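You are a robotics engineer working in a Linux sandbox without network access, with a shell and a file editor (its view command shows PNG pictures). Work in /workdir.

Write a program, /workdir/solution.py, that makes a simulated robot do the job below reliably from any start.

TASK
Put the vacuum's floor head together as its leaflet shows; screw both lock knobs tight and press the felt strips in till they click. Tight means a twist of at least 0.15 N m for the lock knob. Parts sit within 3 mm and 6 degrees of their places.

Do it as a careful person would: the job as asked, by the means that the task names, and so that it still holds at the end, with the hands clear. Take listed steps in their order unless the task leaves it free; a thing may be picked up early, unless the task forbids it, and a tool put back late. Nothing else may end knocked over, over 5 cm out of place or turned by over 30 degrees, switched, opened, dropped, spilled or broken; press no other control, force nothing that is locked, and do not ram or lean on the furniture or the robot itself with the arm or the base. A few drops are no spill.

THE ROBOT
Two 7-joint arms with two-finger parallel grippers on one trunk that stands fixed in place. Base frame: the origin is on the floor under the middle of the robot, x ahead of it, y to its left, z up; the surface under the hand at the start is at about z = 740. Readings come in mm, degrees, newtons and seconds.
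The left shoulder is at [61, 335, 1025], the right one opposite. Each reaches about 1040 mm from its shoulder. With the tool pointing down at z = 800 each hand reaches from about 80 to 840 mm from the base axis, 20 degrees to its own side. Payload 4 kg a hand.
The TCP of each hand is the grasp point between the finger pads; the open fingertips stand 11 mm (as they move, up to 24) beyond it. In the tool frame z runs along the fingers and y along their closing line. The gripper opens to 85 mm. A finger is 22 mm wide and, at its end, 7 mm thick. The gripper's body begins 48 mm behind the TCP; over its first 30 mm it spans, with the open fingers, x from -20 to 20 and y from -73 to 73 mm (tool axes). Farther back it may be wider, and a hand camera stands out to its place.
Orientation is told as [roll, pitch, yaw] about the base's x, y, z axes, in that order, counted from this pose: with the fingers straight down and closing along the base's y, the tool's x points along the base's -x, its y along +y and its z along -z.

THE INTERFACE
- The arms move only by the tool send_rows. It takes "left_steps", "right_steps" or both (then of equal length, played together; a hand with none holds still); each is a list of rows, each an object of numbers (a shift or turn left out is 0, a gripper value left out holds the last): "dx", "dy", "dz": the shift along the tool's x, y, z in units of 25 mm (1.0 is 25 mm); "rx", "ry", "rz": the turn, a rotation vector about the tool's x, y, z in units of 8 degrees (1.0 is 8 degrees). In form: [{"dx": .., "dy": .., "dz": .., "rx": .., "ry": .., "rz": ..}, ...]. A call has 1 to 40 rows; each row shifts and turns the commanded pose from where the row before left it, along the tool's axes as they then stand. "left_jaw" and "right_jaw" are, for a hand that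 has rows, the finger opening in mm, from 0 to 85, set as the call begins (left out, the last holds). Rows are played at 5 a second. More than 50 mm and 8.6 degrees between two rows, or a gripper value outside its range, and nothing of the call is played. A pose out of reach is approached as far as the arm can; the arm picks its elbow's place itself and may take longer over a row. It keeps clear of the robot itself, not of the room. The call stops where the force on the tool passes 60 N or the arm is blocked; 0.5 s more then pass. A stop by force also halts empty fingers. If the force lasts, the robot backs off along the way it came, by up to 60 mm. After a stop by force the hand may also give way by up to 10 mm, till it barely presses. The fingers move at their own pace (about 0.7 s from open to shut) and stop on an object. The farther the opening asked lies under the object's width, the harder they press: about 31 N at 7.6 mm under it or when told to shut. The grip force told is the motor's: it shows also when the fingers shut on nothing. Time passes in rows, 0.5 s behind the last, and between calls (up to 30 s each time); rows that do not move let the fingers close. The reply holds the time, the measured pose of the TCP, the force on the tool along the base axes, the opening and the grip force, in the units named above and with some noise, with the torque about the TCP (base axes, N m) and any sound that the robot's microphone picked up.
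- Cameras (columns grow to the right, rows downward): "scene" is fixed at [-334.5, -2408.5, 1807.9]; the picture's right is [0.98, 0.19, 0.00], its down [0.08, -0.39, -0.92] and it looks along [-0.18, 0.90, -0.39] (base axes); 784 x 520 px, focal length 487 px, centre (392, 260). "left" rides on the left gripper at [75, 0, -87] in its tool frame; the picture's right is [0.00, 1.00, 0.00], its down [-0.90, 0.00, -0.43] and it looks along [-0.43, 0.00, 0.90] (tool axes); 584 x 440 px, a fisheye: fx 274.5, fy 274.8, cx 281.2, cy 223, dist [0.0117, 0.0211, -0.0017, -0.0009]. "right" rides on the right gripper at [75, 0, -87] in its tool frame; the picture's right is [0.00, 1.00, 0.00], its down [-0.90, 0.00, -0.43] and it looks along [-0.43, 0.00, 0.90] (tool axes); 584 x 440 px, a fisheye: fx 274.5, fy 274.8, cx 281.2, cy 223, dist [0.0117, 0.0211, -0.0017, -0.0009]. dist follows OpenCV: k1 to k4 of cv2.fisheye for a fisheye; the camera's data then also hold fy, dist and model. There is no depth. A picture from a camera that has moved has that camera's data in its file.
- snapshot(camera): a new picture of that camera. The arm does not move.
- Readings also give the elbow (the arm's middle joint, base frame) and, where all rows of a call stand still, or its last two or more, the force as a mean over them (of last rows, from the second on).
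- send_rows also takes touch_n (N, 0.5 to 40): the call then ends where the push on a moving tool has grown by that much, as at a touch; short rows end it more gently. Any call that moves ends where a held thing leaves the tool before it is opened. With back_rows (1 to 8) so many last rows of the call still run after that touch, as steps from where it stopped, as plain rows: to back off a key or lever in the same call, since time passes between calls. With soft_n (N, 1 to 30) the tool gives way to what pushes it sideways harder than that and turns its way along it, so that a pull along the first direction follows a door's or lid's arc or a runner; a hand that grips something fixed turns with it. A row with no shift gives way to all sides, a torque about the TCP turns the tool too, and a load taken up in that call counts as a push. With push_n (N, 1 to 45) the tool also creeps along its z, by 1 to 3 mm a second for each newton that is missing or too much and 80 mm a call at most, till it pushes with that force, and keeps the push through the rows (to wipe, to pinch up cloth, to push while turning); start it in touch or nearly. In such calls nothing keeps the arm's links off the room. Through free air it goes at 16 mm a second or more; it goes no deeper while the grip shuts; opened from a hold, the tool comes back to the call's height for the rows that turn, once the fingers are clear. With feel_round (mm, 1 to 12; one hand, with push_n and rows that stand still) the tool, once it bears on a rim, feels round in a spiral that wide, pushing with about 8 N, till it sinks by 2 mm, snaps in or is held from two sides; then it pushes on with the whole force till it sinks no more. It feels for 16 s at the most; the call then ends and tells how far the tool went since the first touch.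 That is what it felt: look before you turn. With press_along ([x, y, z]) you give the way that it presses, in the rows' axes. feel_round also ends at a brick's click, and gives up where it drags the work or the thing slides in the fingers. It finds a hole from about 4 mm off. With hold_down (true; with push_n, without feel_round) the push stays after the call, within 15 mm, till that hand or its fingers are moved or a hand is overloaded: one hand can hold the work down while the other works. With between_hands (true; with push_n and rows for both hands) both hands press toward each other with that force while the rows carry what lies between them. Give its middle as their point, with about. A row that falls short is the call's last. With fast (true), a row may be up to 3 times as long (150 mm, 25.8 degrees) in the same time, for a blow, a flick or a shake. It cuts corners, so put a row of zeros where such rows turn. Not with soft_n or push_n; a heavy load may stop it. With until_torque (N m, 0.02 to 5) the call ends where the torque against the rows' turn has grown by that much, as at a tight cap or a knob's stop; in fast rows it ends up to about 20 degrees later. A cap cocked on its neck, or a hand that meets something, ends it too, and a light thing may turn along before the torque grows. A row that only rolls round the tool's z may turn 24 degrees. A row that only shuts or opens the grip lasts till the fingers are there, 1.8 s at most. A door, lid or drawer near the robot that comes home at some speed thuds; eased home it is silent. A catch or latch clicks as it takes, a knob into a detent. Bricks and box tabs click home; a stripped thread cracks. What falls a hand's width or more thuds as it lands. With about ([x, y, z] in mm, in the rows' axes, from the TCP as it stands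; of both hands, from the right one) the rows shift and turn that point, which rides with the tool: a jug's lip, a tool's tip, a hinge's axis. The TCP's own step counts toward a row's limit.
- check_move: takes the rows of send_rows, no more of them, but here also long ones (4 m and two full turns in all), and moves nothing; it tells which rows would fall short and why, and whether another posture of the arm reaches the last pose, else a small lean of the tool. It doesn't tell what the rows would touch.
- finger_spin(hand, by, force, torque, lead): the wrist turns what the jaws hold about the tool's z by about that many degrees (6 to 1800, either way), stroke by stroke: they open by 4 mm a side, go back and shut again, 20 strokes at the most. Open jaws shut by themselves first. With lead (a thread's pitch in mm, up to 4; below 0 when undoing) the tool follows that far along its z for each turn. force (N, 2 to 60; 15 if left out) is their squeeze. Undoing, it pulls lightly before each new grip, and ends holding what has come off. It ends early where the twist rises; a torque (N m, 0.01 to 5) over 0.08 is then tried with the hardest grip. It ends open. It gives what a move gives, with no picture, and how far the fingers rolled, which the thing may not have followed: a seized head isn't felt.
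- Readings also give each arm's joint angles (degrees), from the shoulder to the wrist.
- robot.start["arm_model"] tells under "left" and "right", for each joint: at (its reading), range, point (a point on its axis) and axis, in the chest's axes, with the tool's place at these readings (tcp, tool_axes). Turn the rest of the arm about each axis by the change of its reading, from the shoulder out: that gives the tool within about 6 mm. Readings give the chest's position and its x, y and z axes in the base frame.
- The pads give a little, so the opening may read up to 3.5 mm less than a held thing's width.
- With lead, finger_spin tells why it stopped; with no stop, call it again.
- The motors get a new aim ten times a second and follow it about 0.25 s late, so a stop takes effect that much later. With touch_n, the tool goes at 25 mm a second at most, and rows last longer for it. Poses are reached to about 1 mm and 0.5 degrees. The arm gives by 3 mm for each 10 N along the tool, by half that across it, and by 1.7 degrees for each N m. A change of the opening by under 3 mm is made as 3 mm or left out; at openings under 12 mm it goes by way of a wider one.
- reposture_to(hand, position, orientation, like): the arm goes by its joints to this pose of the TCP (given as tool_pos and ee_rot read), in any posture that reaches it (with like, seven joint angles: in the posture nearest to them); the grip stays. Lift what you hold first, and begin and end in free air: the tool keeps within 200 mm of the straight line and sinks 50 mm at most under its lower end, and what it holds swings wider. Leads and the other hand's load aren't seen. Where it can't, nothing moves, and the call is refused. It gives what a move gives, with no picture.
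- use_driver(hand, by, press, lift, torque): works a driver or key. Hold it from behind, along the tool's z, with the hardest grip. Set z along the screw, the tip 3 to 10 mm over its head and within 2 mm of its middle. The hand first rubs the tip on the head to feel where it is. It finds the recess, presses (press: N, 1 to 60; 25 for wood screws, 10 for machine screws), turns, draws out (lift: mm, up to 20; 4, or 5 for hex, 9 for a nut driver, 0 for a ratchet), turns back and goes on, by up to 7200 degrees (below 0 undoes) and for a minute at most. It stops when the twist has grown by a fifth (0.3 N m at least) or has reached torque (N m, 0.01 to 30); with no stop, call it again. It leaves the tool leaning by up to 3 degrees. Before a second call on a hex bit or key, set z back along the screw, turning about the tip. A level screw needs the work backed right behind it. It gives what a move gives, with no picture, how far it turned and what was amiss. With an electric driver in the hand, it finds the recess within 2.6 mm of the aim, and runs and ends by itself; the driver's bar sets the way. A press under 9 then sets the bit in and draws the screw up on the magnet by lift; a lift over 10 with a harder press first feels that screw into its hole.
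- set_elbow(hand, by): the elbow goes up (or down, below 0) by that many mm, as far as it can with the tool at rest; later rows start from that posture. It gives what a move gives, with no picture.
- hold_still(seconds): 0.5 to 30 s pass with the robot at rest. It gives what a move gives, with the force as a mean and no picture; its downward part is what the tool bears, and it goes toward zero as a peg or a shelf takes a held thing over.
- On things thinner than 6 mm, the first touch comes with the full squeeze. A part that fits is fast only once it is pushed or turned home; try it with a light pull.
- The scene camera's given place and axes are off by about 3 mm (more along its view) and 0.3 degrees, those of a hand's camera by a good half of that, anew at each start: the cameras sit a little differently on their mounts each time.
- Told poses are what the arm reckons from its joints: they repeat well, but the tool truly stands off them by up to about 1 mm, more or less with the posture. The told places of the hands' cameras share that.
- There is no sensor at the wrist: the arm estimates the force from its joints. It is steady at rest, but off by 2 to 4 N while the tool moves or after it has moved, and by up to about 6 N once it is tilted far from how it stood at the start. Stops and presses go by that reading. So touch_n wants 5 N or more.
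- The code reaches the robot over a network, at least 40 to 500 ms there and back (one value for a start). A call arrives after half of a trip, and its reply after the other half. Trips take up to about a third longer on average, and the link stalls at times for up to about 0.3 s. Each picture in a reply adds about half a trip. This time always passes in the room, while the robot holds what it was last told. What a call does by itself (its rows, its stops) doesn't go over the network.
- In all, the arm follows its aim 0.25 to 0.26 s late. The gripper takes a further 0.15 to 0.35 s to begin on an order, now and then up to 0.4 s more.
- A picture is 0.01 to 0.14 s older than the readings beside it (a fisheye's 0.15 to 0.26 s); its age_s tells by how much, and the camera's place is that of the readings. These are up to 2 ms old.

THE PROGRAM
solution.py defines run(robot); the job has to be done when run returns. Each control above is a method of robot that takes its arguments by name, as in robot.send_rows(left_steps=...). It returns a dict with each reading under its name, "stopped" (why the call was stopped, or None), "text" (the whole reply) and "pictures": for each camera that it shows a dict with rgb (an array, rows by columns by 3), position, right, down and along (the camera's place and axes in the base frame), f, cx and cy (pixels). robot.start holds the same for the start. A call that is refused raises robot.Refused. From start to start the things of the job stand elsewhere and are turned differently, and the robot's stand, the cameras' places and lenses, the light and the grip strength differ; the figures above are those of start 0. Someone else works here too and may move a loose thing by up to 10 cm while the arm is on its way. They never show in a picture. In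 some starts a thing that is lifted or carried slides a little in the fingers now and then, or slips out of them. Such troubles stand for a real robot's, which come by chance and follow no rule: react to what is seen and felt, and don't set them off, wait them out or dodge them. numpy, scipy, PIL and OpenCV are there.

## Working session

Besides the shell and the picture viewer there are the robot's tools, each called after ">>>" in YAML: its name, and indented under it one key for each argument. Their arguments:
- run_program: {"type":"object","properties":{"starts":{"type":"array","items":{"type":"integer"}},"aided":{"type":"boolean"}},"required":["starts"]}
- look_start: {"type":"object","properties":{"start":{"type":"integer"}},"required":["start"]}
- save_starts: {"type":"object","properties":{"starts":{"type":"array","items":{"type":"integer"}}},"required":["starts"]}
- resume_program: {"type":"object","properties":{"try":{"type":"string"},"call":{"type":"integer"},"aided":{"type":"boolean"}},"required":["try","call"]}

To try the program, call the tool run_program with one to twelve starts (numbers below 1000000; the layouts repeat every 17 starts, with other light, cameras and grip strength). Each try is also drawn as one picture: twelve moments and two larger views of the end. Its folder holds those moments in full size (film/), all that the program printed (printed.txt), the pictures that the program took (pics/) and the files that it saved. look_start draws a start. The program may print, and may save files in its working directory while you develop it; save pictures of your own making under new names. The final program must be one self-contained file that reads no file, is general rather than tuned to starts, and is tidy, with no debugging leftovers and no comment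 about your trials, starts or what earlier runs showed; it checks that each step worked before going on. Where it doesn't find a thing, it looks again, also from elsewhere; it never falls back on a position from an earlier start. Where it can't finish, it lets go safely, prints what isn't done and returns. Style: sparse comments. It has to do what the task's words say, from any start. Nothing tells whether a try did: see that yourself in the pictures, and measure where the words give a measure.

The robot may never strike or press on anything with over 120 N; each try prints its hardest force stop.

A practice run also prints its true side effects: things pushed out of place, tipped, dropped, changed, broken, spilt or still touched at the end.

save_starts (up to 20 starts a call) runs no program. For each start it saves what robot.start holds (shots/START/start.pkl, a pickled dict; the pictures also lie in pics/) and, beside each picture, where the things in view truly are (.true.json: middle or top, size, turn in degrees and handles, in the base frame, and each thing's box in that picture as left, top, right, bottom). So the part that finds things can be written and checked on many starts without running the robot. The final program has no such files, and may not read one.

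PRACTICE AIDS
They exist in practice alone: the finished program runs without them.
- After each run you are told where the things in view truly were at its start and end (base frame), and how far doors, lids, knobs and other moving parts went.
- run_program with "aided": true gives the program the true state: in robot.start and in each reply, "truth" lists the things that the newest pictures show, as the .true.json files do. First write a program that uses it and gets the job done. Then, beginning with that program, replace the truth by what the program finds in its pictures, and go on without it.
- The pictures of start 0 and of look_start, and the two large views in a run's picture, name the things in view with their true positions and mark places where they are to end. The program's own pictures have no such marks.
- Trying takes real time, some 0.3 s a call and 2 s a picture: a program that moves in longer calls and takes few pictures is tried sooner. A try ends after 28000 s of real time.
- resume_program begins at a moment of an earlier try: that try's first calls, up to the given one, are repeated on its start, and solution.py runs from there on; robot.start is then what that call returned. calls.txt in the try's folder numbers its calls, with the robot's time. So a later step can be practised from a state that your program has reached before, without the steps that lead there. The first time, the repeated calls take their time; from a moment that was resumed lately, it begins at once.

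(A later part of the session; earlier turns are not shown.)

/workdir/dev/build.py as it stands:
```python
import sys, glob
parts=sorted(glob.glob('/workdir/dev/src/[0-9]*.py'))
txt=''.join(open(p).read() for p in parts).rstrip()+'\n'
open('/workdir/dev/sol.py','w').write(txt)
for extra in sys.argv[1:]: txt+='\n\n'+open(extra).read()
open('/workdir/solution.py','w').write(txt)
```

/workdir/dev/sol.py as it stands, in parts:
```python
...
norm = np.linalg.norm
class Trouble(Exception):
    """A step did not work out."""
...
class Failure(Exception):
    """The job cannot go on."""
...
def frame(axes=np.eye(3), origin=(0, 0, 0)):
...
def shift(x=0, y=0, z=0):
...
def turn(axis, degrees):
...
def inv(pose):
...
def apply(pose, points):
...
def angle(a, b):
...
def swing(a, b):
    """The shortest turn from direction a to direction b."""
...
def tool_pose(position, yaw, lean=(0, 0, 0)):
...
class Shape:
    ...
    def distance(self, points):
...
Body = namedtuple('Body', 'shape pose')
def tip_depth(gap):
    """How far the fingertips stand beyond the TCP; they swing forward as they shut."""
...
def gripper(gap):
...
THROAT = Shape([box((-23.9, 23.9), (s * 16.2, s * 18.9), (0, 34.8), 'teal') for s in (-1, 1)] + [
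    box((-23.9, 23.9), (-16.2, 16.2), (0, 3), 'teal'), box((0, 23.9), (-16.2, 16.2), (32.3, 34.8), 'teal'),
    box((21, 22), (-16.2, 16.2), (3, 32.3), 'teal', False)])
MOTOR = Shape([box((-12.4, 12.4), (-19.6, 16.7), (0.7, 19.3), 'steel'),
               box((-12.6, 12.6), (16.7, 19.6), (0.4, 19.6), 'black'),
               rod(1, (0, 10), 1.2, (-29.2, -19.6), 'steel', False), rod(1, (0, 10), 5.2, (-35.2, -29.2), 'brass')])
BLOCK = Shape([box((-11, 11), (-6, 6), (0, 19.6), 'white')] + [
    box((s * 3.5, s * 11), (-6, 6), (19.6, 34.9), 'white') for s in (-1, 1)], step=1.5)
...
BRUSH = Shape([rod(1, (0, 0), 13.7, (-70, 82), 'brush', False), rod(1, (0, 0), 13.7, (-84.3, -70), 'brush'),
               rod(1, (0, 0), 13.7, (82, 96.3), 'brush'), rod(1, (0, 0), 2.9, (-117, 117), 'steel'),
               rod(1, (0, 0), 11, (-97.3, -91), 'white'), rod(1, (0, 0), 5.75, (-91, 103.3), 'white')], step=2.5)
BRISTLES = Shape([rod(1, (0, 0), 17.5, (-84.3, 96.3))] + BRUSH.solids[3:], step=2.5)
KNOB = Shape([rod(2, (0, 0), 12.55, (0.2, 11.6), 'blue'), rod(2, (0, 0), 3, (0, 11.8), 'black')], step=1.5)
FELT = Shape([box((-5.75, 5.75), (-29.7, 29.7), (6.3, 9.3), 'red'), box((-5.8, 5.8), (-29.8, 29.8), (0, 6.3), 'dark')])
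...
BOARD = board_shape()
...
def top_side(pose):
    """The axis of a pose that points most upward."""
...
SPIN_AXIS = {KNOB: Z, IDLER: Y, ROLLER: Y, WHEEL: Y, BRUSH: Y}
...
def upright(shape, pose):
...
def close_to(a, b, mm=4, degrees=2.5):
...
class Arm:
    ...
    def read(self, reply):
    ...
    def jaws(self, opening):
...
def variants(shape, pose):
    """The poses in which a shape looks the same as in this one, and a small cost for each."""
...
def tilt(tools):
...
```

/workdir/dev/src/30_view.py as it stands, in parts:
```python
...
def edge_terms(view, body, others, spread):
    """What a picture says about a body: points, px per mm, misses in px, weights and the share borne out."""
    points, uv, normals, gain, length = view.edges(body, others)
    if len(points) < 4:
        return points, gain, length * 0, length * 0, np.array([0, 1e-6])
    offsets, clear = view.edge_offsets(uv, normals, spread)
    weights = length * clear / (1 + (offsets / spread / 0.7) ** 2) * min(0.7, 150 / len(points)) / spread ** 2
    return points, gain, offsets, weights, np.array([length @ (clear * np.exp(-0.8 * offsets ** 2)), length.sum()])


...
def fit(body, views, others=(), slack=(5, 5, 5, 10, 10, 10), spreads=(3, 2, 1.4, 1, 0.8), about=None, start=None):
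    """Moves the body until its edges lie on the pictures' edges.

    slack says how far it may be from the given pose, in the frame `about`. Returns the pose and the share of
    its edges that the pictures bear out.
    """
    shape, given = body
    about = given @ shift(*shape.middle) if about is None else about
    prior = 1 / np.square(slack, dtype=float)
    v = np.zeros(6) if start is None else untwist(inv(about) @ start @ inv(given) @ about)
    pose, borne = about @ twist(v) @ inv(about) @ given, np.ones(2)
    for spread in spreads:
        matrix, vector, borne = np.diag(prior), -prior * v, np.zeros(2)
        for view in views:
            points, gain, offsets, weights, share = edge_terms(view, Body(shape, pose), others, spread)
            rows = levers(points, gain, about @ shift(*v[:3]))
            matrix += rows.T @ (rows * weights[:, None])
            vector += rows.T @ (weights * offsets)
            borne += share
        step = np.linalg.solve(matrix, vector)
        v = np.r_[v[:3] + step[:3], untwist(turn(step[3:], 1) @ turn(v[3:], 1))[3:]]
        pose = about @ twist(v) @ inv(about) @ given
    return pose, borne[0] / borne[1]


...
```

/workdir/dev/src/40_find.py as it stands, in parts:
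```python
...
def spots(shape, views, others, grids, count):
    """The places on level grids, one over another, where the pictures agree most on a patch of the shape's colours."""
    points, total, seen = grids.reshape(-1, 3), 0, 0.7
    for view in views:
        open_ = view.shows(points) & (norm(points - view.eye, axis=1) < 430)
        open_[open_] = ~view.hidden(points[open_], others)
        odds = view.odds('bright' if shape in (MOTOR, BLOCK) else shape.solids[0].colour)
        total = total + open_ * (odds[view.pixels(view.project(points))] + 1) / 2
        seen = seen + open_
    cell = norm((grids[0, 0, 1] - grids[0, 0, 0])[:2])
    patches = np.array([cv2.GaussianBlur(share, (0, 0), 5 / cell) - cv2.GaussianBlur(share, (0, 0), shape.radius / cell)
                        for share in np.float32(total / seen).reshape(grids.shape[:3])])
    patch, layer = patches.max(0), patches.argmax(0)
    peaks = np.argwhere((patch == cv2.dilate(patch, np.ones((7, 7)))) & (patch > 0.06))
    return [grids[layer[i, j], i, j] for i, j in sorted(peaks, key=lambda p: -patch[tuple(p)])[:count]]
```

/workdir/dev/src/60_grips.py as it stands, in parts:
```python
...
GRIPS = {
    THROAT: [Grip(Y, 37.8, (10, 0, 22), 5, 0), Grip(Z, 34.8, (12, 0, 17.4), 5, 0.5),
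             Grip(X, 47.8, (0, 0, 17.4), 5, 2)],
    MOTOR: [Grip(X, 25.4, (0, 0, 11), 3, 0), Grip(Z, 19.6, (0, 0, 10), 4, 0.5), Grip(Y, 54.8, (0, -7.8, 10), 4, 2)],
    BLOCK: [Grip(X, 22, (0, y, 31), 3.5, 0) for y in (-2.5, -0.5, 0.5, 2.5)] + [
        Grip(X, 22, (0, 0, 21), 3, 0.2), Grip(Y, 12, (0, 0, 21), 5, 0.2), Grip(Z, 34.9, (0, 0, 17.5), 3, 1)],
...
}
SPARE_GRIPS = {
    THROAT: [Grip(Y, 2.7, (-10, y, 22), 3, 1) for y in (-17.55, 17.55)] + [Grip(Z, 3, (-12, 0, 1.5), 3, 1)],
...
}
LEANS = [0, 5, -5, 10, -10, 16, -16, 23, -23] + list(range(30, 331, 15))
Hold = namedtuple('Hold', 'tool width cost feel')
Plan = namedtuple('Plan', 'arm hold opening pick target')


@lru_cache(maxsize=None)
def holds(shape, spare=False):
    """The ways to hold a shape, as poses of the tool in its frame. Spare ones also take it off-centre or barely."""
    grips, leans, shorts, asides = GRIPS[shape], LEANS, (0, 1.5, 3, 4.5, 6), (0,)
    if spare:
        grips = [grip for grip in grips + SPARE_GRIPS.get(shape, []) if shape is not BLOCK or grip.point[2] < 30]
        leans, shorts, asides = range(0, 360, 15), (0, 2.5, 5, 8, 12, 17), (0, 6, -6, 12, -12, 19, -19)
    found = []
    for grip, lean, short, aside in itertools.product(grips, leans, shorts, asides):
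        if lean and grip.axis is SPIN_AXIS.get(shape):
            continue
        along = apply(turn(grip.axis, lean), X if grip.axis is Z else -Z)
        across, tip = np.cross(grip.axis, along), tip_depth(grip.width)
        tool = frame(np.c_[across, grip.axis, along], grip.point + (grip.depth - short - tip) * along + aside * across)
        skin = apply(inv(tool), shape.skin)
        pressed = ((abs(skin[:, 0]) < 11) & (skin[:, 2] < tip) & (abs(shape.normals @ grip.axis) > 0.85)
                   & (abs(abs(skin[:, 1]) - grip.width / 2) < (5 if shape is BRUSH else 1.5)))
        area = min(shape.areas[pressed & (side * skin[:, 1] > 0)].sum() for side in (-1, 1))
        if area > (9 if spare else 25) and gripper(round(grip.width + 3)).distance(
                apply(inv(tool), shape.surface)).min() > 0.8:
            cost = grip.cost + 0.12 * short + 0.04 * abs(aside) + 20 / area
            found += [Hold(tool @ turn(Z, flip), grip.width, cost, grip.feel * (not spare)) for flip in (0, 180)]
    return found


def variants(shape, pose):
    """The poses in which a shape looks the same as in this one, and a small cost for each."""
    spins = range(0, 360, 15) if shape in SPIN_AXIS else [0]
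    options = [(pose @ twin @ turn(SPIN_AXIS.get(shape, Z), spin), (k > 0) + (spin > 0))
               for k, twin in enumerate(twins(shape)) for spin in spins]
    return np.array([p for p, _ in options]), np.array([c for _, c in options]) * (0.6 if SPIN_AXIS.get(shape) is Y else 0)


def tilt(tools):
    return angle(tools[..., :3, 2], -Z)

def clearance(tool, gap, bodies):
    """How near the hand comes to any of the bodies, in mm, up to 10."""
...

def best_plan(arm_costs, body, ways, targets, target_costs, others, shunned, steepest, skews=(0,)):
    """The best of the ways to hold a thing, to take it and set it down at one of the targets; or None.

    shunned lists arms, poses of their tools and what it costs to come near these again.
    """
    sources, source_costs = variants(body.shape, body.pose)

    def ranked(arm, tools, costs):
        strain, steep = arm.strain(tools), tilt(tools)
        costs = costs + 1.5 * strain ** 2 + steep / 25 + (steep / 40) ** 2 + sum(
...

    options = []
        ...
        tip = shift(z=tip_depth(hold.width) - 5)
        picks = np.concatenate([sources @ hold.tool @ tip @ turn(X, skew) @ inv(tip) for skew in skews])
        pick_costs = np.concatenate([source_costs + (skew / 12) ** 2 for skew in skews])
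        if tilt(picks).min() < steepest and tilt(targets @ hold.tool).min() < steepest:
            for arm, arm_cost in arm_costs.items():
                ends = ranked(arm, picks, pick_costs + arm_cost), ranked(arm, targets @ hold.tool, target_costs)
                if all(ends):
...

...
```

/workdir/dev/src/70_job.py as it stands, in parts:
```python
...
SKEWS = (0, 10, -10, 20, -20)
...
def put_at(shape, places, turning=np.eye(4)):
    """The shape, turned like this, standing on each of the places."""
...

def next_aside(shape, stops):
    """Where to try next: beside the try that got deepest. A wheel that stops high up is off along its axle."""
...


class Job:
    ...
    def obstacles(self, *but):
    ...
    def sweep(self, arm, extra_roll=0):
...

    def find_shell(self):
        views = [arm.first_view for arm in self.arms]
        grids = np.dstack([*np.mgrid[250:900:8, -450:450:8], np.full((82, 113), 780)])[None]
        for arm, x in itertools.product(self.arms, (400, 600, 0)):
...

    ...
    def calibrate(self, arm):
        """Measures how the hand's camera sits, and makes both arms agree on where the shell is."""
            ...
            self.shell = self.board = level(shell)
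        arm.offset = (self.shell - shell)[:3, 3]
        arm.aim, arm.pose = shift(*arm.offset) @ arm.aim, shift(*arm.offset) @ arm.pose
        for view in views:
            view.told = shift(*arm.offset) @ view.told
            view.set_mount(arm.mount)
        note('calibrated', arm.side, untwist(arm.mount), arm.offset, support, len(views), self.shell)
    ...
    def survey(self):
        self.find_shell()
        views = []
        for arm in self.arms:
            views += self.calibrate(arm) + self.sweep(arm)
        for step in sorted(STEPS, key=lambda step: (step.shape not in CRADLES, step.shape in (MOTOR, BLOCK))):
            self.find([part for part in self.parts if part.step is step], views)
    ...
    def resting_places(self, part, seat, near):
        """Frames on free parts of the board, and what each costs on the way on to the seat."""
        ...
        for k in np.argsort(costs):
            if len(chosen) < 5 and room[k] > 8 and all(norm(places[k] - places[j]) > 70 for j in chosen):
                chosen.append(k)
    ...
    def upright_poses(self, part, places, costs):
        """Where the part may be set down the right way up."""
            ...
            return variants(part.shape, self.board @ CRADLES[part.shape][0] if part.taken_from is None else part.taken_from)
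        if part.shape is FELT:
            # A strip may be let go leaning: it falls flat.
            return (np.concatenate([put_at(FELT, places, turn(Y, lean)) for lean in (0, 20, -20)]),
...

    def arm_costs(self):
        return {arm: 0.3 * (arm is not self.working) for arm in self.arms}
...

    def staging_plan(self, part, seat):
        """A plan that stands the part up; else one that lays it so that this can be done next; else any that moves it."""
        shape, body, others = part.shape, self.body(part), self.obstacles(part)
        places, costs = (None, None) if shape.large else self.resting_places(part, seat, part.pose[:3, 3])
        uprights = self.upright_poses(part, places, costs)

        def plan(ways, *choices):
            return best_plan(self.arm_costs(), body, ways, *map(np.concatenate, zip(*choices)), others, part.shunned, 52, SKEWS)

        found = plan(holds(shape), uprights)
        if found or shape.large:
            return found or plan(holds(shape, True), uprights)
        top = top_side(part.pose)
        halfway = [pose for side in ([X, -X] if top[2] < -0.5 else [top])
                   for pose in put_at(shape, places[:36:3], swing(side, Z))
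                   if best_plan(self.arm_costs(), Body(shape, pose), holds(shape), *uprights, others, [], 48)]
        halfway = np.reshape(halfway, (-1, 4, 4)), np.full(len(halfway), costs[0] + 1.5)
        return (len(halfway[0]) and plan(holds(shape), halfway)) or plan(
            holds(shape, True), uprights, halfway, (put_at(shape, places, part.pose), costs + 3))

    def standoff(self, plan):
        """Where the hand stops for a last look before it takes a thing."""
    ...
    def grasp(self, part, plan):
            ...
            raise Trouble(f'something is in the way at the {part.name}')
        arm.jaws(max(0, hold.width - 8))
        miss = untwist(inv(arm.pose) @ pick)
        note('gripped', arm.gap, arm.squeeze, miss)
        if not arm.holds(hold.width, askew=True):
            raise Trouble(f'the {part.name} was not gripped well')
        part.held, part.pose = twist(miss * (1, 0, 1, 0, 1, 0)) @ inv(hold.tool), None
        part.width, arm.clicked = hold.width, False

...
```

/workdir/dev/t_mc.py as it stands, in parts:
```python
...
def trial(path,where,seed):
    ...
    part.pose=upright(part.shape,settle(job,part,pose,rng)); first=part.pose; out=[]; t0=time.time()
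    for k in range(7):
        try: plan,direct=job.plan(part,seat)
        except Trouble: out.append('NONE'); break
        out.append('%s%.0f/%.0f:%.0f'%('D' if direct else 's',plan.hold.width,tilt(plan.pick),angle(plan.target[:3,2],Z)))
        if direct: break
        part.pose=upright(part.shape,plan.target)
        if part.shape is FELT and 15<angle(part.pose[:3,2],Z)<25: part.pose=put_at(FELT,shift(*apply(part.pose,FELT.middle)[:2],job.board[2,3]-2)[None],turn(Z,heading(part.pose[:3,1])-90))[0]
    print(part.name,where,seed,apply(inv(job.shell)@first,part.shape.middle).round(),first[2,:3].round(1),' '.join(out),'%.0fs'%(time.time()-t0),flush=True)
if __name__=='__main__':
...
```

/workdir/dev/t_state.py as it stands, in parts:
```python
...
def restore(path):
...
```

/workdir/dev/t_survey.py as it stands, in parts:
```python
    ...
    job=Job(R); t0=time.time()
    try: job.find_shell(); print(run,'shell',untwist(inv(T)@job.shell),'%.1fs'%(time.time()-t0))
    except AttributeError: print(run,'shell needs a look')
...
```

```bash
cd /workdir/dev; cp -r src src_v2; python3 - <<'E'
p='src/60_grips.py'; s=open(p).read()
a=s.index('SPARE_GRIPS = {'); b=s.index('def variants')
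s=s[:a]+'''LEANS = [0, 5, -5, 10, -10, 16, -16, 23, -23] + list(range(30, 331, 15))
Hold = namedtuple('Hold', 'tool width cost feel square')
Plan = namedtuple('Plan', 'arm hold opening pick target')


@lru_cache(maxsize=None)
def holds(shape):
    """The ways to hold a shape by two of its faces, as poses of the tool in its frame."""
    found = []
    for grip, lean, short in itertools.product(GRIPS[shape], LEANS, (0, 1.5, 3, 4.5, 6, 8, 10)):
        if (lean and grip.axis is SPIN_AXIS.get(shape)) or (short > 6 and lean < 30):
            continue
        along, tip = apply(turn(grip.axis, lean), X if grip.axis is Z else -Z), tip_depth(grip.width)
        tool = frame(np.c_[np.cross(grip.axis, along), grip.axis, along], grip.point + (grip.depth - short - tip) * along)
        skin = apply(inv(tool), shape.skin)
        pressed = ((abs(skin[:, 0]) < 11) & (skin[:, 2] < tip) & (abs(shape.normals @ grip.axis) > 0.85)
                   & (abs(abs(skin[:, 1]) - grip.width / 2) < (5 if shape is BRUSH else 1.5)))
        area = min(shape.areas[pressed & (side * skin[:, 1] > 0)].sum() for side in (-1, 1))
        if area > 25 and gripper(round(grip.width + 3)).distance(apply(inv(tool), shape.surface)).min() > 0.8:
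            cost = grip.cost + 0.12 * short + 20 / area
            found += [Hold(tool @ turn(Z, flip), grip.width, cost, grip.feel, True) for flip in (0, 180)]
    return found


def pinches(body, others):
    """The best ways to pinch a thing as it lies, whatever side or corner the fingers meet."""
    shape, pose = body
    surface, middle, options = (BRISTLES if shape is BRUSH else shape).surface, apply(pose, shape.middle), []
    leans = [Z * 0] + [apply(turn(Z, way), lean * X) for lean in (10, 22, 36) for way in range(0, 360, 45)]
    for yaw, lean in itertools.product(range(0, 180, 10), leans):
        tool = tool_pose(middle, yaw, lean)
        points = apply(inv(tool) @ pose, surface)
        for aside, depth in itertools.product((0, 4, -4, 8, -8, 13, -13), (4, 1, -2, -5, -9)):
            beyond = np.maximum(abs(points[:, 0] - aside) - 11, points[:, 2] - depth)
            between_pads = points[beyond < 0]
            if len(between_pads) < 10:
                continue
            y = between_pads[:, 1]
            a, b = between_pads[y < y.min() + 1].mean(0), between_pads[y > y.max() - 1].mean(0)
            width, askew = np.ptp(y), angle(b - a, Y)
            taper = np.ptp(points[beyond < 2.5, 1]) - width
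            if 4 < width < 70 and askew < 35 and taper < 2.5:
                cost = askew / 20 + taper + norm((a + b)[::2]) / 20 + (4 - depth + abs(aside)) / 10
                options.append((cost + norm(lean) / 15, cost, width,
                                tool @ shift(aside, y.min() + width / 2, depth - tip_depth(width))))
    free = ((cost, width, tool) for _, cost, width, tool in sorted(options, key=lambda option: option[0])
            if clearance(tool, width + 3.5, others) > 0.6)
    return [Hold(inv(pose) @ tool @ turn(Z, flip), width, cost, 0, False)
            for cost, width, tool in itertools.islice(free, 60) for flip in (0, 180)]


'''+s[b:]
s=s.replace("def best_plan(arm_costs, body, ways, targets, target_costs, others, shunned, steepest, skews=(0,)):","def best_plan(arm_costs, body, ways, targets, target_costs, others, shunned, steepest, skews=(0,)):")
s=s.replace("""        picks = np.concatenate([sources @ hold.tool @ tip @ turn(X, skew) @ inv(tip) for skew in skews])
        pick_costs = np.concatenate([source_costs + (skew / 12) ** 2 for skew in skews])
""","""        picks = np.concatenate([sources @ hold.tool @ tip @ turn(X, skew) @ inv(tip) for skew in skews])
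        pick_costs = np.concatenate([source_costs + (skew / 12) ** 2 for skew in skews])
        if not hold.square:
            picks, pick_costs = picks[:1], pick_costs[:1]
""")
open(p,'w').write(s)
p='src/70_job.py'; s=open(p).read()
a=s.index('    def staging_plan'); b=s.index('    def standoff')
s=s[:a]+'''    def staging_plan(self, part, seat):
        """A plan that stands the part up; else one that lays it so that this can be done next; else any that moves it."""
        shape, body, others = part.shape, self.body(part), self.obstacles(part)
        places, costs = (None, None) if shape.large else self.resting_places(part, seat, part.pose[:3, 3])
        uprights = self.upright_poses(part, places, costs)

        def plan(ways, targets, costs):
            return best_plan(self.arm_costs(), body, ways, targets, costs, others, part.shunned, 52, SKEWS)

        found = plan(holds(shape), *uprights)
        if found or shape.large:
            return found or plan(pinches(body, others), *uprights)
        top = top_side(part.pose)
        halfway = [pose for side in ([X, -X] if top[2] < -0.5 else [top])
                   for pose in put_at(shape, places[:36:3], swing(side, Z))
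                   if best_plan(self.arm_costs(), Body(shape, pose), holds(shape), *uprights, others, [], 48)]
        return (halfway and plan(holds(shape), np.array(halfway), np.zeros(len(halfway)))) or plan(
            pinches(body, others), put_at(shape, places, part.pose), costs)

'''+s[b:]
s=s.replace("""        arm.jaws(max(0, hold.width - 8))
""","""        arm.jaws(max(0, hold.width - 8) * hold.square)
        part.width = hold.width if hold.square else max(arm.gap, 6)
""").replace("if not arm.holds(hold.width, askew=True):","if not arm.holds(part.width, askew=True):").replace("part.width, arm.clicked = hold.width, False","arm.clicked = False")
open(p,'w').write(s)
E
python3 build.py e_log.py; sed -i "s/'D' if direct else 's',/'D' if direct else 's' if plan.hold.square else 'p',/; s/for k in range(7):/for k in range(5):/" t_mc.py
export OMP_NUM_THREADS=1 OPENBLAS_NUM_THREADS=1; (timeout 570 python3 t_mc.py seat 10 179 212 > /tmp/o1 2>&1 & timeout 570 python3 t_mc.py seat 10 385 517 589 > /tmp/o2 2>&1; wait); cat /tmp/o1 /tmp/o2 | sed 's/  */ /g; s/\. / /g'
```

```text
idler gear seat 0 [ 9 -114 15.] [ 0 -0 1.] p22/0:0 D6/0:0 25s
idler gear seat 1 [-20 -76 11.] [0 0.9 0.4] p23/0:66 s24/36:0 D6/0:0 10s
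idler gear seat 2 [-29 -63 15.] [ 0 -0 1.] s24/10:0 D6/0:0 4s
idler gear seat 3 [-14 -89 15.] [0 0 1.] D6/0:0 0s
idler gear seat 4 [ 10 -112 14.] [-0 0.8 0.7] NONE 24s
idler gear seat 5 [-10 -68 15.] [-0 0 1.] D6/0:0 0s
idler gear seat 6 [-16 -86 11.] [ 0 -0.9 0.3] p14/0:70 s24/25:0 D6/0:0 20s
idler gear seat 7 [ -13 -107 22.] [ 0 -0.7 0.7] s6/38:0 D6/0:0 1s
idler gear seat 8 [ 12 -138 4.] [ 0 -0.9 0.3] p23/0:70 s24/25:0 D6/0:0 10s
idler gear seat 9 [ 19 -86 38.] [ 0 -0 1.] D6/0:0 0s
bearing block seat 0 [ -14 -108 25.] [-0.6 -0.8 0.3] s35/20:90 s22/45:0 D22/0:0 13s
bearing block seat 1 [ -48 -102 21.] [ 0 -0 -1.] p17/36:180 s12/45:90 s12/45:0 D22/0:0 35s
bearing block seat 2 [-24 -63 15.] [-1 -0 -0.] s12/0:90 s12/45:0 D22/0:0 6s
bearing block seat 3 [ -43 -103 17.] [ 0 0.9 -0.4] p26/22:115 s22/10:90 s22/45:0 D22/0:0 34s
bearing block seat 4 [ 4 -150 9.] [1 0 0.] s12/0:90 s12/45:0 D22/0:0 5s
bearing block seat 5 [-22 -81 21.] [0 0 1.] D22/0:0 6s
bearing block seat 6 [ -42 -102 17.] [-0 0.9 -0.4] p27/22:115 s22/10:90 s22/45:0 D22/0:0 34s
bearing block seat 7 [ -47 -104 10.] [-0 1 0.] NONE 33s
bearing block seat 8 [ -23 -148 4.] [ 0 -1 -0.] s35/0:90 s22/45:0 D22/0:0 10s
bearing block seat 9 [-24 -80 10.] [ 0 1 -0.] p41/0:90 s22/0:90 s22/45:0 D22/0:0 39s
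front roller seat 0 [-48 -69 42.] [-0 0.7 0.7] s20/12:0 D20/0:0 2s
front roller seat 1 [-88 -56 8.] [ 0 -0 1.] D20/0:180 7s
front roller seat 2 [-89 -33 8.] [ 0 -0 1.] D20/0:180 8s
front roller seat 3 [-56 -79 49.] [-0 1 0.1] s20/42:0 D20/0:0 1s
front roller seat 4 [ -48 -107 17.] [0 0.9 0.4] NONE 33s
front roller seat 5 [-50 -38 17.] [ 0 -0.4 0.9] NONE 29s
front roller seat 6 [-49 -42 17.] [ 0 -0.9 0.4] NONE 39s
front roller seat 7 [-51 -71 42.] [ 0 -0.7 0.7] s20/15:0 D20/0:0 2s
front roller seat 8 [ -46 -106 14.] [ 0 -0 1.] NONE 29s
front roller seat 9 [-44 -38 17.] [ 0 -0.9 0.4] NONE 38s
lock knob seat 0 [ 49 -118 49.] [ 0 -0 1.] D25/0:0 1s
lock knob seat 1 [ 33 -88 56.] [-0.7 -0.7 0 ] p26/0:90 p28/0:90 p28/0:90 p28/0:90 p28/0:90 57s
lock knob seat 2 [ 2 -75 49.] [0 0.2 1 ] s25/11:0 D25/0:0 3s
lock knob seat 3 [ 34 -109 56.] [ 0.2 -1 0 ] p28/0:90 p28/0:90 p28/0:90 p28/0:90 p28/0:90 56s
lock knob seat 4 [ 77 -146 3.] [ 0 -0 1.] D25/0:0 0s
lock knob seat 5 [ 45 -81 49.] [-0 -0 1.] D25/0:0 1s
lock knob seat 6 [ 47 -84 56.] [0.8 0.6 0 ] p28/0:90 p28/0:90 p28/0:90 p28/0:90 p28/0:90 57s
lock knob seat 7 [ 30 -116 49.] [-0 -0 1.] D25/0:0 1s
lock knob seat 8 [ 54 -147 10.] [0.4 0.9 0 ] p28/0:90 p26/0:90 p26/0:90 p26/0:90 p26/0:90 51s
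lock knob seat 9 [ 59 -80 49.] [ 0 -0 1.] D25/0:0 1s
felt strip seat 0 [ 28 -74 49.] [-0 0.1 1 ] D12/3:0 1s
felt strip seat 1 [-20 -49 49.] [-0 -0 -1.] p61/0:178 p61/0:178 p61/0:178 p61/0:178 p61/0:178 38s
felt strip seat 2 [-24 -29 49.] [ 0 -0 1.] D12/1:0 0s
felt strip seat 3 [ 14 -64 51.] [ 0.6 -0 0.8] s60/10:20 D12/0:0 1s
felt strip seat 4 [ 34 -79 49.] [-0 0 1.] D60/3:0 0s
felt strip seat 5 [ 15 -45 50.] [-0.1 0 1 ] s12/8:0 D12/0:0 1s
felt strip seat 6 [ -2 -45 49.] [ 1 0 -0.] s60/30:20 D12/0:0 1s
felt strip seat 7 [ -0 -69 48.] [-0 -0 -1.] p60/0:180 p60/0:180 p60/0:180 p60/0:180 p60/0:180 43s
felt strip seat 8 [ 12 -84 51.] [-1 0 0.1] s60/24:20 D12/0:0 2s
felt strip seat 9 [ 30 -30 49.] [-0.2 -0 1 ] s12/10:0 D12/0:0 2s
```

```bash
cd /workdir/dev; cat > t_x.py <<'E'
from t_state import *
job=restore('/workdir/runs/014_start56/state_517.pkl')
for shape,side in ((KNOB,X),(FELT,-Z),(FELT,X),(BLOCK,Y)):
    place=job.board@shift(-100,-100,-2)
    others=[Body(BOARD,job.board)]
    place=job.board@shift(50,-180,-2)
    src=put_at(shape,place[None],swing(side,Z))[0]
    dst=put_at(shape,place[None],np.eye(4) if side[2]>-.5 else swing(X,Z))[0]
    out=[]
    for h in holds(shape)[::2]:
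        for s in variants(shape,src)[0]:
            a,b=s@h.tool,dst@h.tool
            if tilt(a)<52 and tilt(b)<52:
                out.append((h.width,round(tilt(a)),round(tilt(b)),round(h.cost,2),round(clearance(a,h.width+3.5,others),1),round(clearance(b,h.width+4,others),1)))
    print(len(holds(shape)),sorted(set(out),key=lambda o:-min(o[4:]))[:6])
E
python3 t_x.py
```

```text
316 [(25.4, 45, 45, np.float64(1.37), np.float64(6.4), np.float64(0.3)), (25.4, 45, 45, np.float64(1.37), np.float64(6.0), np.float64(0.3)), (25.4, 47, 45, np.float64(1.37), np.float64(1.0), np.float64(0.3)), (25.4, 45, 45, np.float64(0.93), np.float64(5.3), np.float64(-0.7)), (25.4, 47, 45, np.float64(0.93), np.float64(-0.1), np.float64(-0.7)), (25.4, 45, 45, np.float64(0.62), np.float64(4.3), np.float64(-1.8))]
998 [(59.7, 45, 45, np.float64(1.98), np.float64(-0.4), np.float64(0.9)), (59.7, 45, 45, np.float64(1.8), np.float64(-1.4), np.float64(-0.2)), (59.7, 45, 45, np.float64(1.24), np.float64(-2.5), np.float64(-1.2)), (59.7, 45, 45, np.float64(0.93), np.float64(-3.6), np.float64(-2.3)), (59.7, 45, 45, np.float64(0.75), np.float64(-4.4), np.float64(-3.3))]
998 [(59.7, 45, 45, np.float64(1.98), np.float64(0.7), np.float64(-0.2)), (59.7, 45, 45, np.float64(1.8), np.float64(-0.3), np.float64(-1.3)), (59.7, 45, 45, np.float64(1.24), np.float64(-1.4), np.float64(-2.3)), (59.7, 45, 45, np.float64(0.93), np.float64(-2.5), np.float64(-3.4)), (59.7, 45, 45, np.float64(0.75), np.float64(-3.5), np.float64(-4.4))]
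2360 [(22, 45, 45, np.float64(1.78), np.float64(3.3), 10), (22, 45, 45, np.float64(1.43), np.float64(1.9), 10), (22, 45, 45, np.float64(1.0), np.float64(0.5), 10), (22, 45, 45, np.float64(1.1), np.float64(0.5), 10), (22, 45, 45, np.float64(1.18), np.float64(-0.4), 10), (22, 45, 45, np.float64(0.56), np.float64(-0.5), 10)]
```

```bash
cd /workdir/dev; python3 - <<'E'
p='src/70_job.py'; s=open(p).read()
s=s.replace('''def next_aside(''','''def let_down(shape, poses, costs):
    """Where a thing may be let go for it to end in one of the poses: just above, and a strip also leaning."""
    middle, leans = shift(*shape.middle), (0, 20, -20) if shape is FELT else (0,)
    return (np.concatenate([shift(z=3) @ poses @ middle @ turn(Y, lean) @ inv(middle) for lean in leans]),
            np.concatenate([costs + abs(lean) / 16 for lean in leans]))


def next_aside(''')
a=s.index("        if part.shape is FELT:\n            # A strip may"); b=s.index("    def arm_costs")
s=s[:a]+"        return let_down(part.shape, put_at(part.shape, places), costs)\n\n"+s[b:]
s=s.replace("""        return (halfway and plan(holds(shape), np.array(halfway), np.zeros(len(halfway)))) or plan(
            pinches(body, others), put_at(shape, places, part.pose), costs)""","""        return (halfway and plan(holds(shape), *let_down(shape, np.array(halfway), np.zeros(len(halfway))))) or plan(
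            pinches(body, others), *let_down(shape, put_at(shape, places, part.pose), costs))""")
open(p,'w').write(s)
p='t_mc.py'; s=open(p).read()
a=s.index("        part.pose=upright(part.shape,plan.target)"); b=s.index("    print(part.name,where")
s=s[:a]+"""        P=plan.target
        if part.shape in (FELT,BLOCK,MOTOR,THROAT): P=swing(P[:3,:3]@top_side(P),Z)@P
        if not part.shape.large: P=put_at(part.shape,shift(*apply(plan.target,part.shape.middle)[:2],job.board[2,3]-2)[None],P)[0]
        part.pose=upright(part.shape,P)
"""+s[b:]
open(p,'w').write(s)
E
python3 build.py e_log.py
export OMP_NUM_THREADS=1 OPENBLAS_NUM_THREADS=1; (timeout 570 python3 t_mc.py board 8 079 111 179 212 277 > /tmp/o1 2>&1 & timeout 570 python3 t_mc.py board 8 314 385 517 589 481 > /tmp/o2 2>&1; wait); cat /tmp/o1 /tmp/o2 | sed 's/  */ /g; s/\. / /g; s/ board//; s/^[a-z]* //'
```

```text
throat 0 [18 92 21.] [ 0 -0 1.] p39/0:0 D38/0:0 15s
throat 1 [-14 153 34.] [-0.1 0 -1 ] s38/37:90 s38/45:0 D38/0:0 3s
throat 2 [ -82 -375 15.] [-0 -0 1.] D38/0:0 0s
throat 3 [-175 -367 14.] [ 0.2 -1 -0.1] s48/50:0 D38/0:0 0s
throat 4 [149 437 6.] [0 0 1.] D38/0:0 0s
throat 5 [ 70 -287 22.] [-1 -0 0.] s38/45:0 D38/0:0 0s
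throat 6 [ 14 227 31.] [0.7 0.3 0.7] s38/33:0 D38/0:0 0s
throat 7 [ 23 374 34.] [ 0 -0 -1.] s38/42:90 s38/46:0 D38/0:0 3s
motor 0 [ 40 116 51.] [0.5 0.8 0.5] s25/44:0 D25/0:0 1s
motor 1 [-18 140 11.] [1 0 0.1] s55/11:90 s55/45:0 D25/0:0 4s
motor 2 [ -94 -367 7.] [-0 0 1.] D25/1:0 0s
motor 3 [-181 -369 18.] [ 0.7 -0.7 0 ] s25/51:0 D25/0:0 1s
motor 4 [151 439 -2.] [-0 0 1.] D25/1:0 0s
motor 5 [ 77 -291 7.] [-0 0 1.] D55/0:180 0s
motor 6 [ 10 227 10.] [-1 0 0.] s55/10:90 s55/45:0 D25/0:0 4s
motor 7 [ 23 366 26.] [-0.1 0 1 ] s25/5:0 D25/0:0 1s
gear 0 [29 97 11.] [-0 -0.9 0.3] p23/0:70 s24/25:0 D6/0:0 11s
gear 1 [-14 142 4.] [-0 -0.9 0.3] p23/0:70 p23/0:70 s24/25:0 D6/0:0 34s
gear 2 [ -92 -374 9.] [-0 -0 1.] D6/0:0 1s
gear 3 [-164 -373 0.] [0 0 1.] D6/0:0 0s
gear 4 [162 442 -5.] [-0 0.9 0.3] s24/25:0 D6/0:0 1s
gear 5 [ 94 -283 9.] [-0 0 1.] p23/0:0 D6/0:0 7s
gear 6 [ 11 232 4.] [0 0.9 0.3] p23/0:70 s24/25:0 D6/0:0 11s
gear 7 [ 27 368 23.] [-0 -0.9 0.4] s24/20:0 D6/0:0 1s
block 0 [ 43 105 46.] [-0 1 0.] s22/45:0 D22/0:0 3s
block 1 [-18 142 14.] [ 0 -0.7 0.7] s22/23:0 D22/0:0 2s
block 2 [ -93 -375 15.] [-0 -0 1.] D22/0:0 1s
block 3 [-173 -368 -5.] [-0 -1 0.] s22/0:90 s22/45:0 D22/0:0 7s
block 4 [155 433 -5.] [ 0 -1 -0.] s22/0:90 s22/45:0 D22/0:0 7s
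block 5 [ 91 -276 4.] [-0 -1 -0.] s35/15:90 s22/45:0 D22/0:0 9s
block 6 [ 14 233 4.] [ 0 -1 -0.] s22/15:90 s22/45:0 D22/0:0 10s
block 7 [ 40 359 24.] [0 1 0.] s22/45:0 D22/0:0 2s
roll 0 [ 25 113 56.] [-0 0.1 1 ] D34/4:0 0s
roll 1 [ -9 143 53.] [ 0 -0.2 1 ] D34/7:0 0s
roll 2 [ -99 -387 25.] [0 0.2 1 ] D34/14:0 0s
roll 3 [-155 -368 15.] [-0 0 1.] D34/1:0 0s
roll 4 [146 435 13.] [ 0 -0.1 1 ] D34/4:0 0s
roll 5 [ 103 -279 15.] [0 0 1.] D34/0:0 0s
roll 6 [ 6 215 34.] [ 0 -0 1.] D34/1:0 0s
roll 7 [ 28 361 34.] [ 0 -0 1.] D34/1:0 0s
wheel 0 [ 22 120 47.] [0 1 0.] s48/44:0 D14/0:0 1s
wheel 1 [ -4 149 23.] [ 0 -1 0.] s48/43:0 D14/0:0 0s
wheel 2 [ -95 -374 22.] [ 0 -0 1.] D14/0:0 0s
wheel 3 [-158 -373 8.] [0 0.8 0.6] s48/24:0 D14/0:0 0s
wheel 4 [156 435 1.] [-0 1 0.2] s48/34:0 D14/0:0 0s
wheel 5 [ 99 -280 22.] [-0 0 1.] D14/15:0 0s
wheel 6 [ 7 224 15.] [ 0 -0.9 0.5] s48/20:0 D14/0:0 1s
wheel 7 [ 39 373 35.] [ 0 -0.8 0.6] s48/25:0 D14/0:0 0s
roller 0 [ 21 105 14.] [0 0 1.] NONE 38s
roller 1 [-15 138 8.] [ 0 -0 1.] D20/0:0 0s
roller 2 [ -95 -376 8.] [-0 -0 1.] D20/0:0 0s
roller 3 [-145 -368 11.] [-0 -0.9 0.4] s20/34:0 D20/0:0 0s
roller 4 [158 442 2.] [-0 0.9 0.4] s20/36:0 D20/0:0 1s
roller 5 [ 102 -277 8.] [-0 0 1.] D20/0:0 0s
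roller 6 [ 7 226 8.] [-0 0 1.] D20/0:0 0s
roller 7 [ 31 365 27.] [-0 0.1 1 ] s20/7:0 D20/0:0 0s
knob 0 [ 39 114 56.] [ 0.6 -0.8 0 ] s25/45:0 D25/0:0 2s
knob 1 [ -2 147 10.] [-0.8 0.6 0 ] s25/46:0 D25/0:0 1s
knob 2 [ -96 -374 3.] [ 0 -0 1.] D25/0:0 1s
knob 3 [-173 -378 1.] [ 0.9 -0.5 0 ] s25/44:0 D25/0:0 1s
knob 4 [147 426 -6.] [-0 -0 1.] D25/0:0 0s
knob 5 [ 99 -275 3.] [-0 -0 1.] D25/0:0 0s
knob 6 [ 9 229 10.] [ 0.5 -0.8 0 ] s25/47:0 D25/0:0 1s
knob 7 [ 21 360 3.] [-0 -0 1.] D25/0:0 0s
strip 0 [ 34 145 3.] [-0.1 -0 1 ] s12/17:0 D12/0:0 3s
strip 1 [-12 153 4.] [ 0.4 -0 -0.9] p61/0:153 s60/30:110 s60/30:20 D12/0:0 17s
strip 2 [ -95 -373 2.] [-0 0 1.] D12/0:0 0s
strip 3 [-151 -378 3.] [ 1 0 -0.] s60/46:20 D12/0:0 1s
strip 4 [146 438 -4.] [ 0.8 -0 0.6] s60/6:20 D12/0:0 1s
strip 5 [ 100 -279 4.] [-0.7 0 0.7] s60/15:20 D12/0:0 1s
strip 6 [ 15 235 3.] [ 1 -0 -0.] s60/30:20 D12/0:0 1s
strip 7 [ 23 354 2.] [ 0 0 -1.] s60/30:110 s60/30:20 D12/0:0 5s
plate 0 [ 39 156 42.] [-0 -0.3 1 ] s8/18:0 D8/0:0 1s
plate 1 [ -6 160 37.] [ 0 -0.2 1 ] s8/14:0 D8/0:0 0s
plate 2 [ -95 -389 18.] [0 0.2 1 ] s8/1:0 D8/0:0 0s
plate 3 [-148 -370 9.] [-0.1 -0.1 1 ] s8/9:0 D8/0:0 0s
plate 4 [158 440 5.] [-0.1 0 1 ] s8/4:0 D8/0:0 0s
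plate 5 [ 91 -281 4.] [ 0 -0 1.] D8/0:0 0s
plate 6 [ -4 227 25.] [-0.2 0.1 1 ] s8/12:0 D8/0:0 0s
plate 7 [ 28 363 18.] [-0 -0 1.] D8/0:0 0s
```

```bash
cd /workdir/dev; python3 - <<'E'
p='src/70_job.py'; s=open(p).read()
s=s.replace("if len(chosen) < 5 and room[k] > 8 and all(","if len(chosen) < 5 and all(")
s=s.replace("""        halfway = [pose for side in ([X, -X] if top[2] < -0.5 else [top])
                   for pose in put_at(shape, places[:36:3], swing(side, Z))
""","""        turnings = [swing(side, Z) for side in ([X, -X] if top[2] < -0.5 else [top])]
        halfway = [pose for turning in ([part.pose] if SPIN_AXIS.get(shape) is Y else turnings)
                   for pose in put_at(shape, places[:36:3], turning)
""")
s=s.replace("""    def find_shell(self):
        views = [arm.first_view for arm in self.arms]
""","""    def find_shell(self, views):
""")
s=s.replace("""        arm.offset = (self.shell - shell)[:3, 3]
        arm.aim, arm.pose = shift(*arm.offset) @ arm.aim, shift(*arm.offset) @ arm.pose
        for view in views:
            view.told = shift(*arm.offset) @ view.told
""","""        if not close_to(self.shell, shell, 6, 2):
            raise Trouble('the shell is no longer where it was')
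        offset = (self.shell - shell)[:3, 3]
        arm.offset, arm.aim, arm.pose = arm.offset + offset, shift(*offset) @ arm.aim, shift(*offset) @ arm.pose
        for view in views:
            view.told = shift(*offset) @ view.told
""")
s=s.replace("""        self.find_shell()
        views = []
        for arm in self.arms:
            views += self.calibrate(arm) + self.sweep(arm)
        for step in sorted(""","""        for first_views in ([arm.first_view for arm in self.arms], [], []):
            try:
                self.find_shell(first_views)
                views = [view for arm in self.arms for view in self.calibrate(arm) + self.sweep(arm)]
                break
            except Trouble as trouble:
                print(f'Trying again: {trouble}')
        else:
            raise Failure('the shell could not be measured')
        for step in sorted(""")
open(p,'w').write(s)
p='src/30_view.py'; s=open(p).read()
s=s.replace("matrix, vector, borne = np.diag(prior), -prior * v, np.zeros(2)","matrix, vector, borne = np.diag(prior), -prior * v, np.array([0, 1e-6])")
s=s.replace("return points, gain, length * 0, length * 0, np.array([0, 1e-6])","return points, gain, length * 0, length * 0, np.zeros(2)")
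open(p,'w').write(s)
p='src/40_find.py'; s=open(p).read()
s=s.replace("points, total, seen = grids.reshape(-1, 3), 0, 0.7","points = grids.reshape(-1, 3)\n    total, seen = np.zeros(len(points)), 0.7")
open(p,'w').write(s)
E
sed -i 's/job.find_shell();/job.find_shell([a.first_view for a in job.arms]);/' t_survey.py
python3 build.py e_log.py; python3 t_state.py 014_start53/state_230.pkl 014_start64/state_336.pkl
```

```text
014_start53/state_230.pkl
bearing block [-175.47    5.73   -5.46] up 90 False right w 22 cost 1.2 open 28.0 tilts 46 45 -> up 0 [-125.54   10.57    1.13] 2.0s
bearing block [-173.78  110.7   -11.09] up 0 True right w 22 cost 0.3 open 46.0 tilts 0 0 -> up 0 [ -18. -110.    4.] 1.3s
014_start64/state_336.pkl
bearing block [-23.07 -89.79   9.51] up 90 False right w 41.24762328687184 cost 1.0 open 65.2 tilts 0 0 -> up 90 [-131.01  -73.      7.11] 35.8s
```

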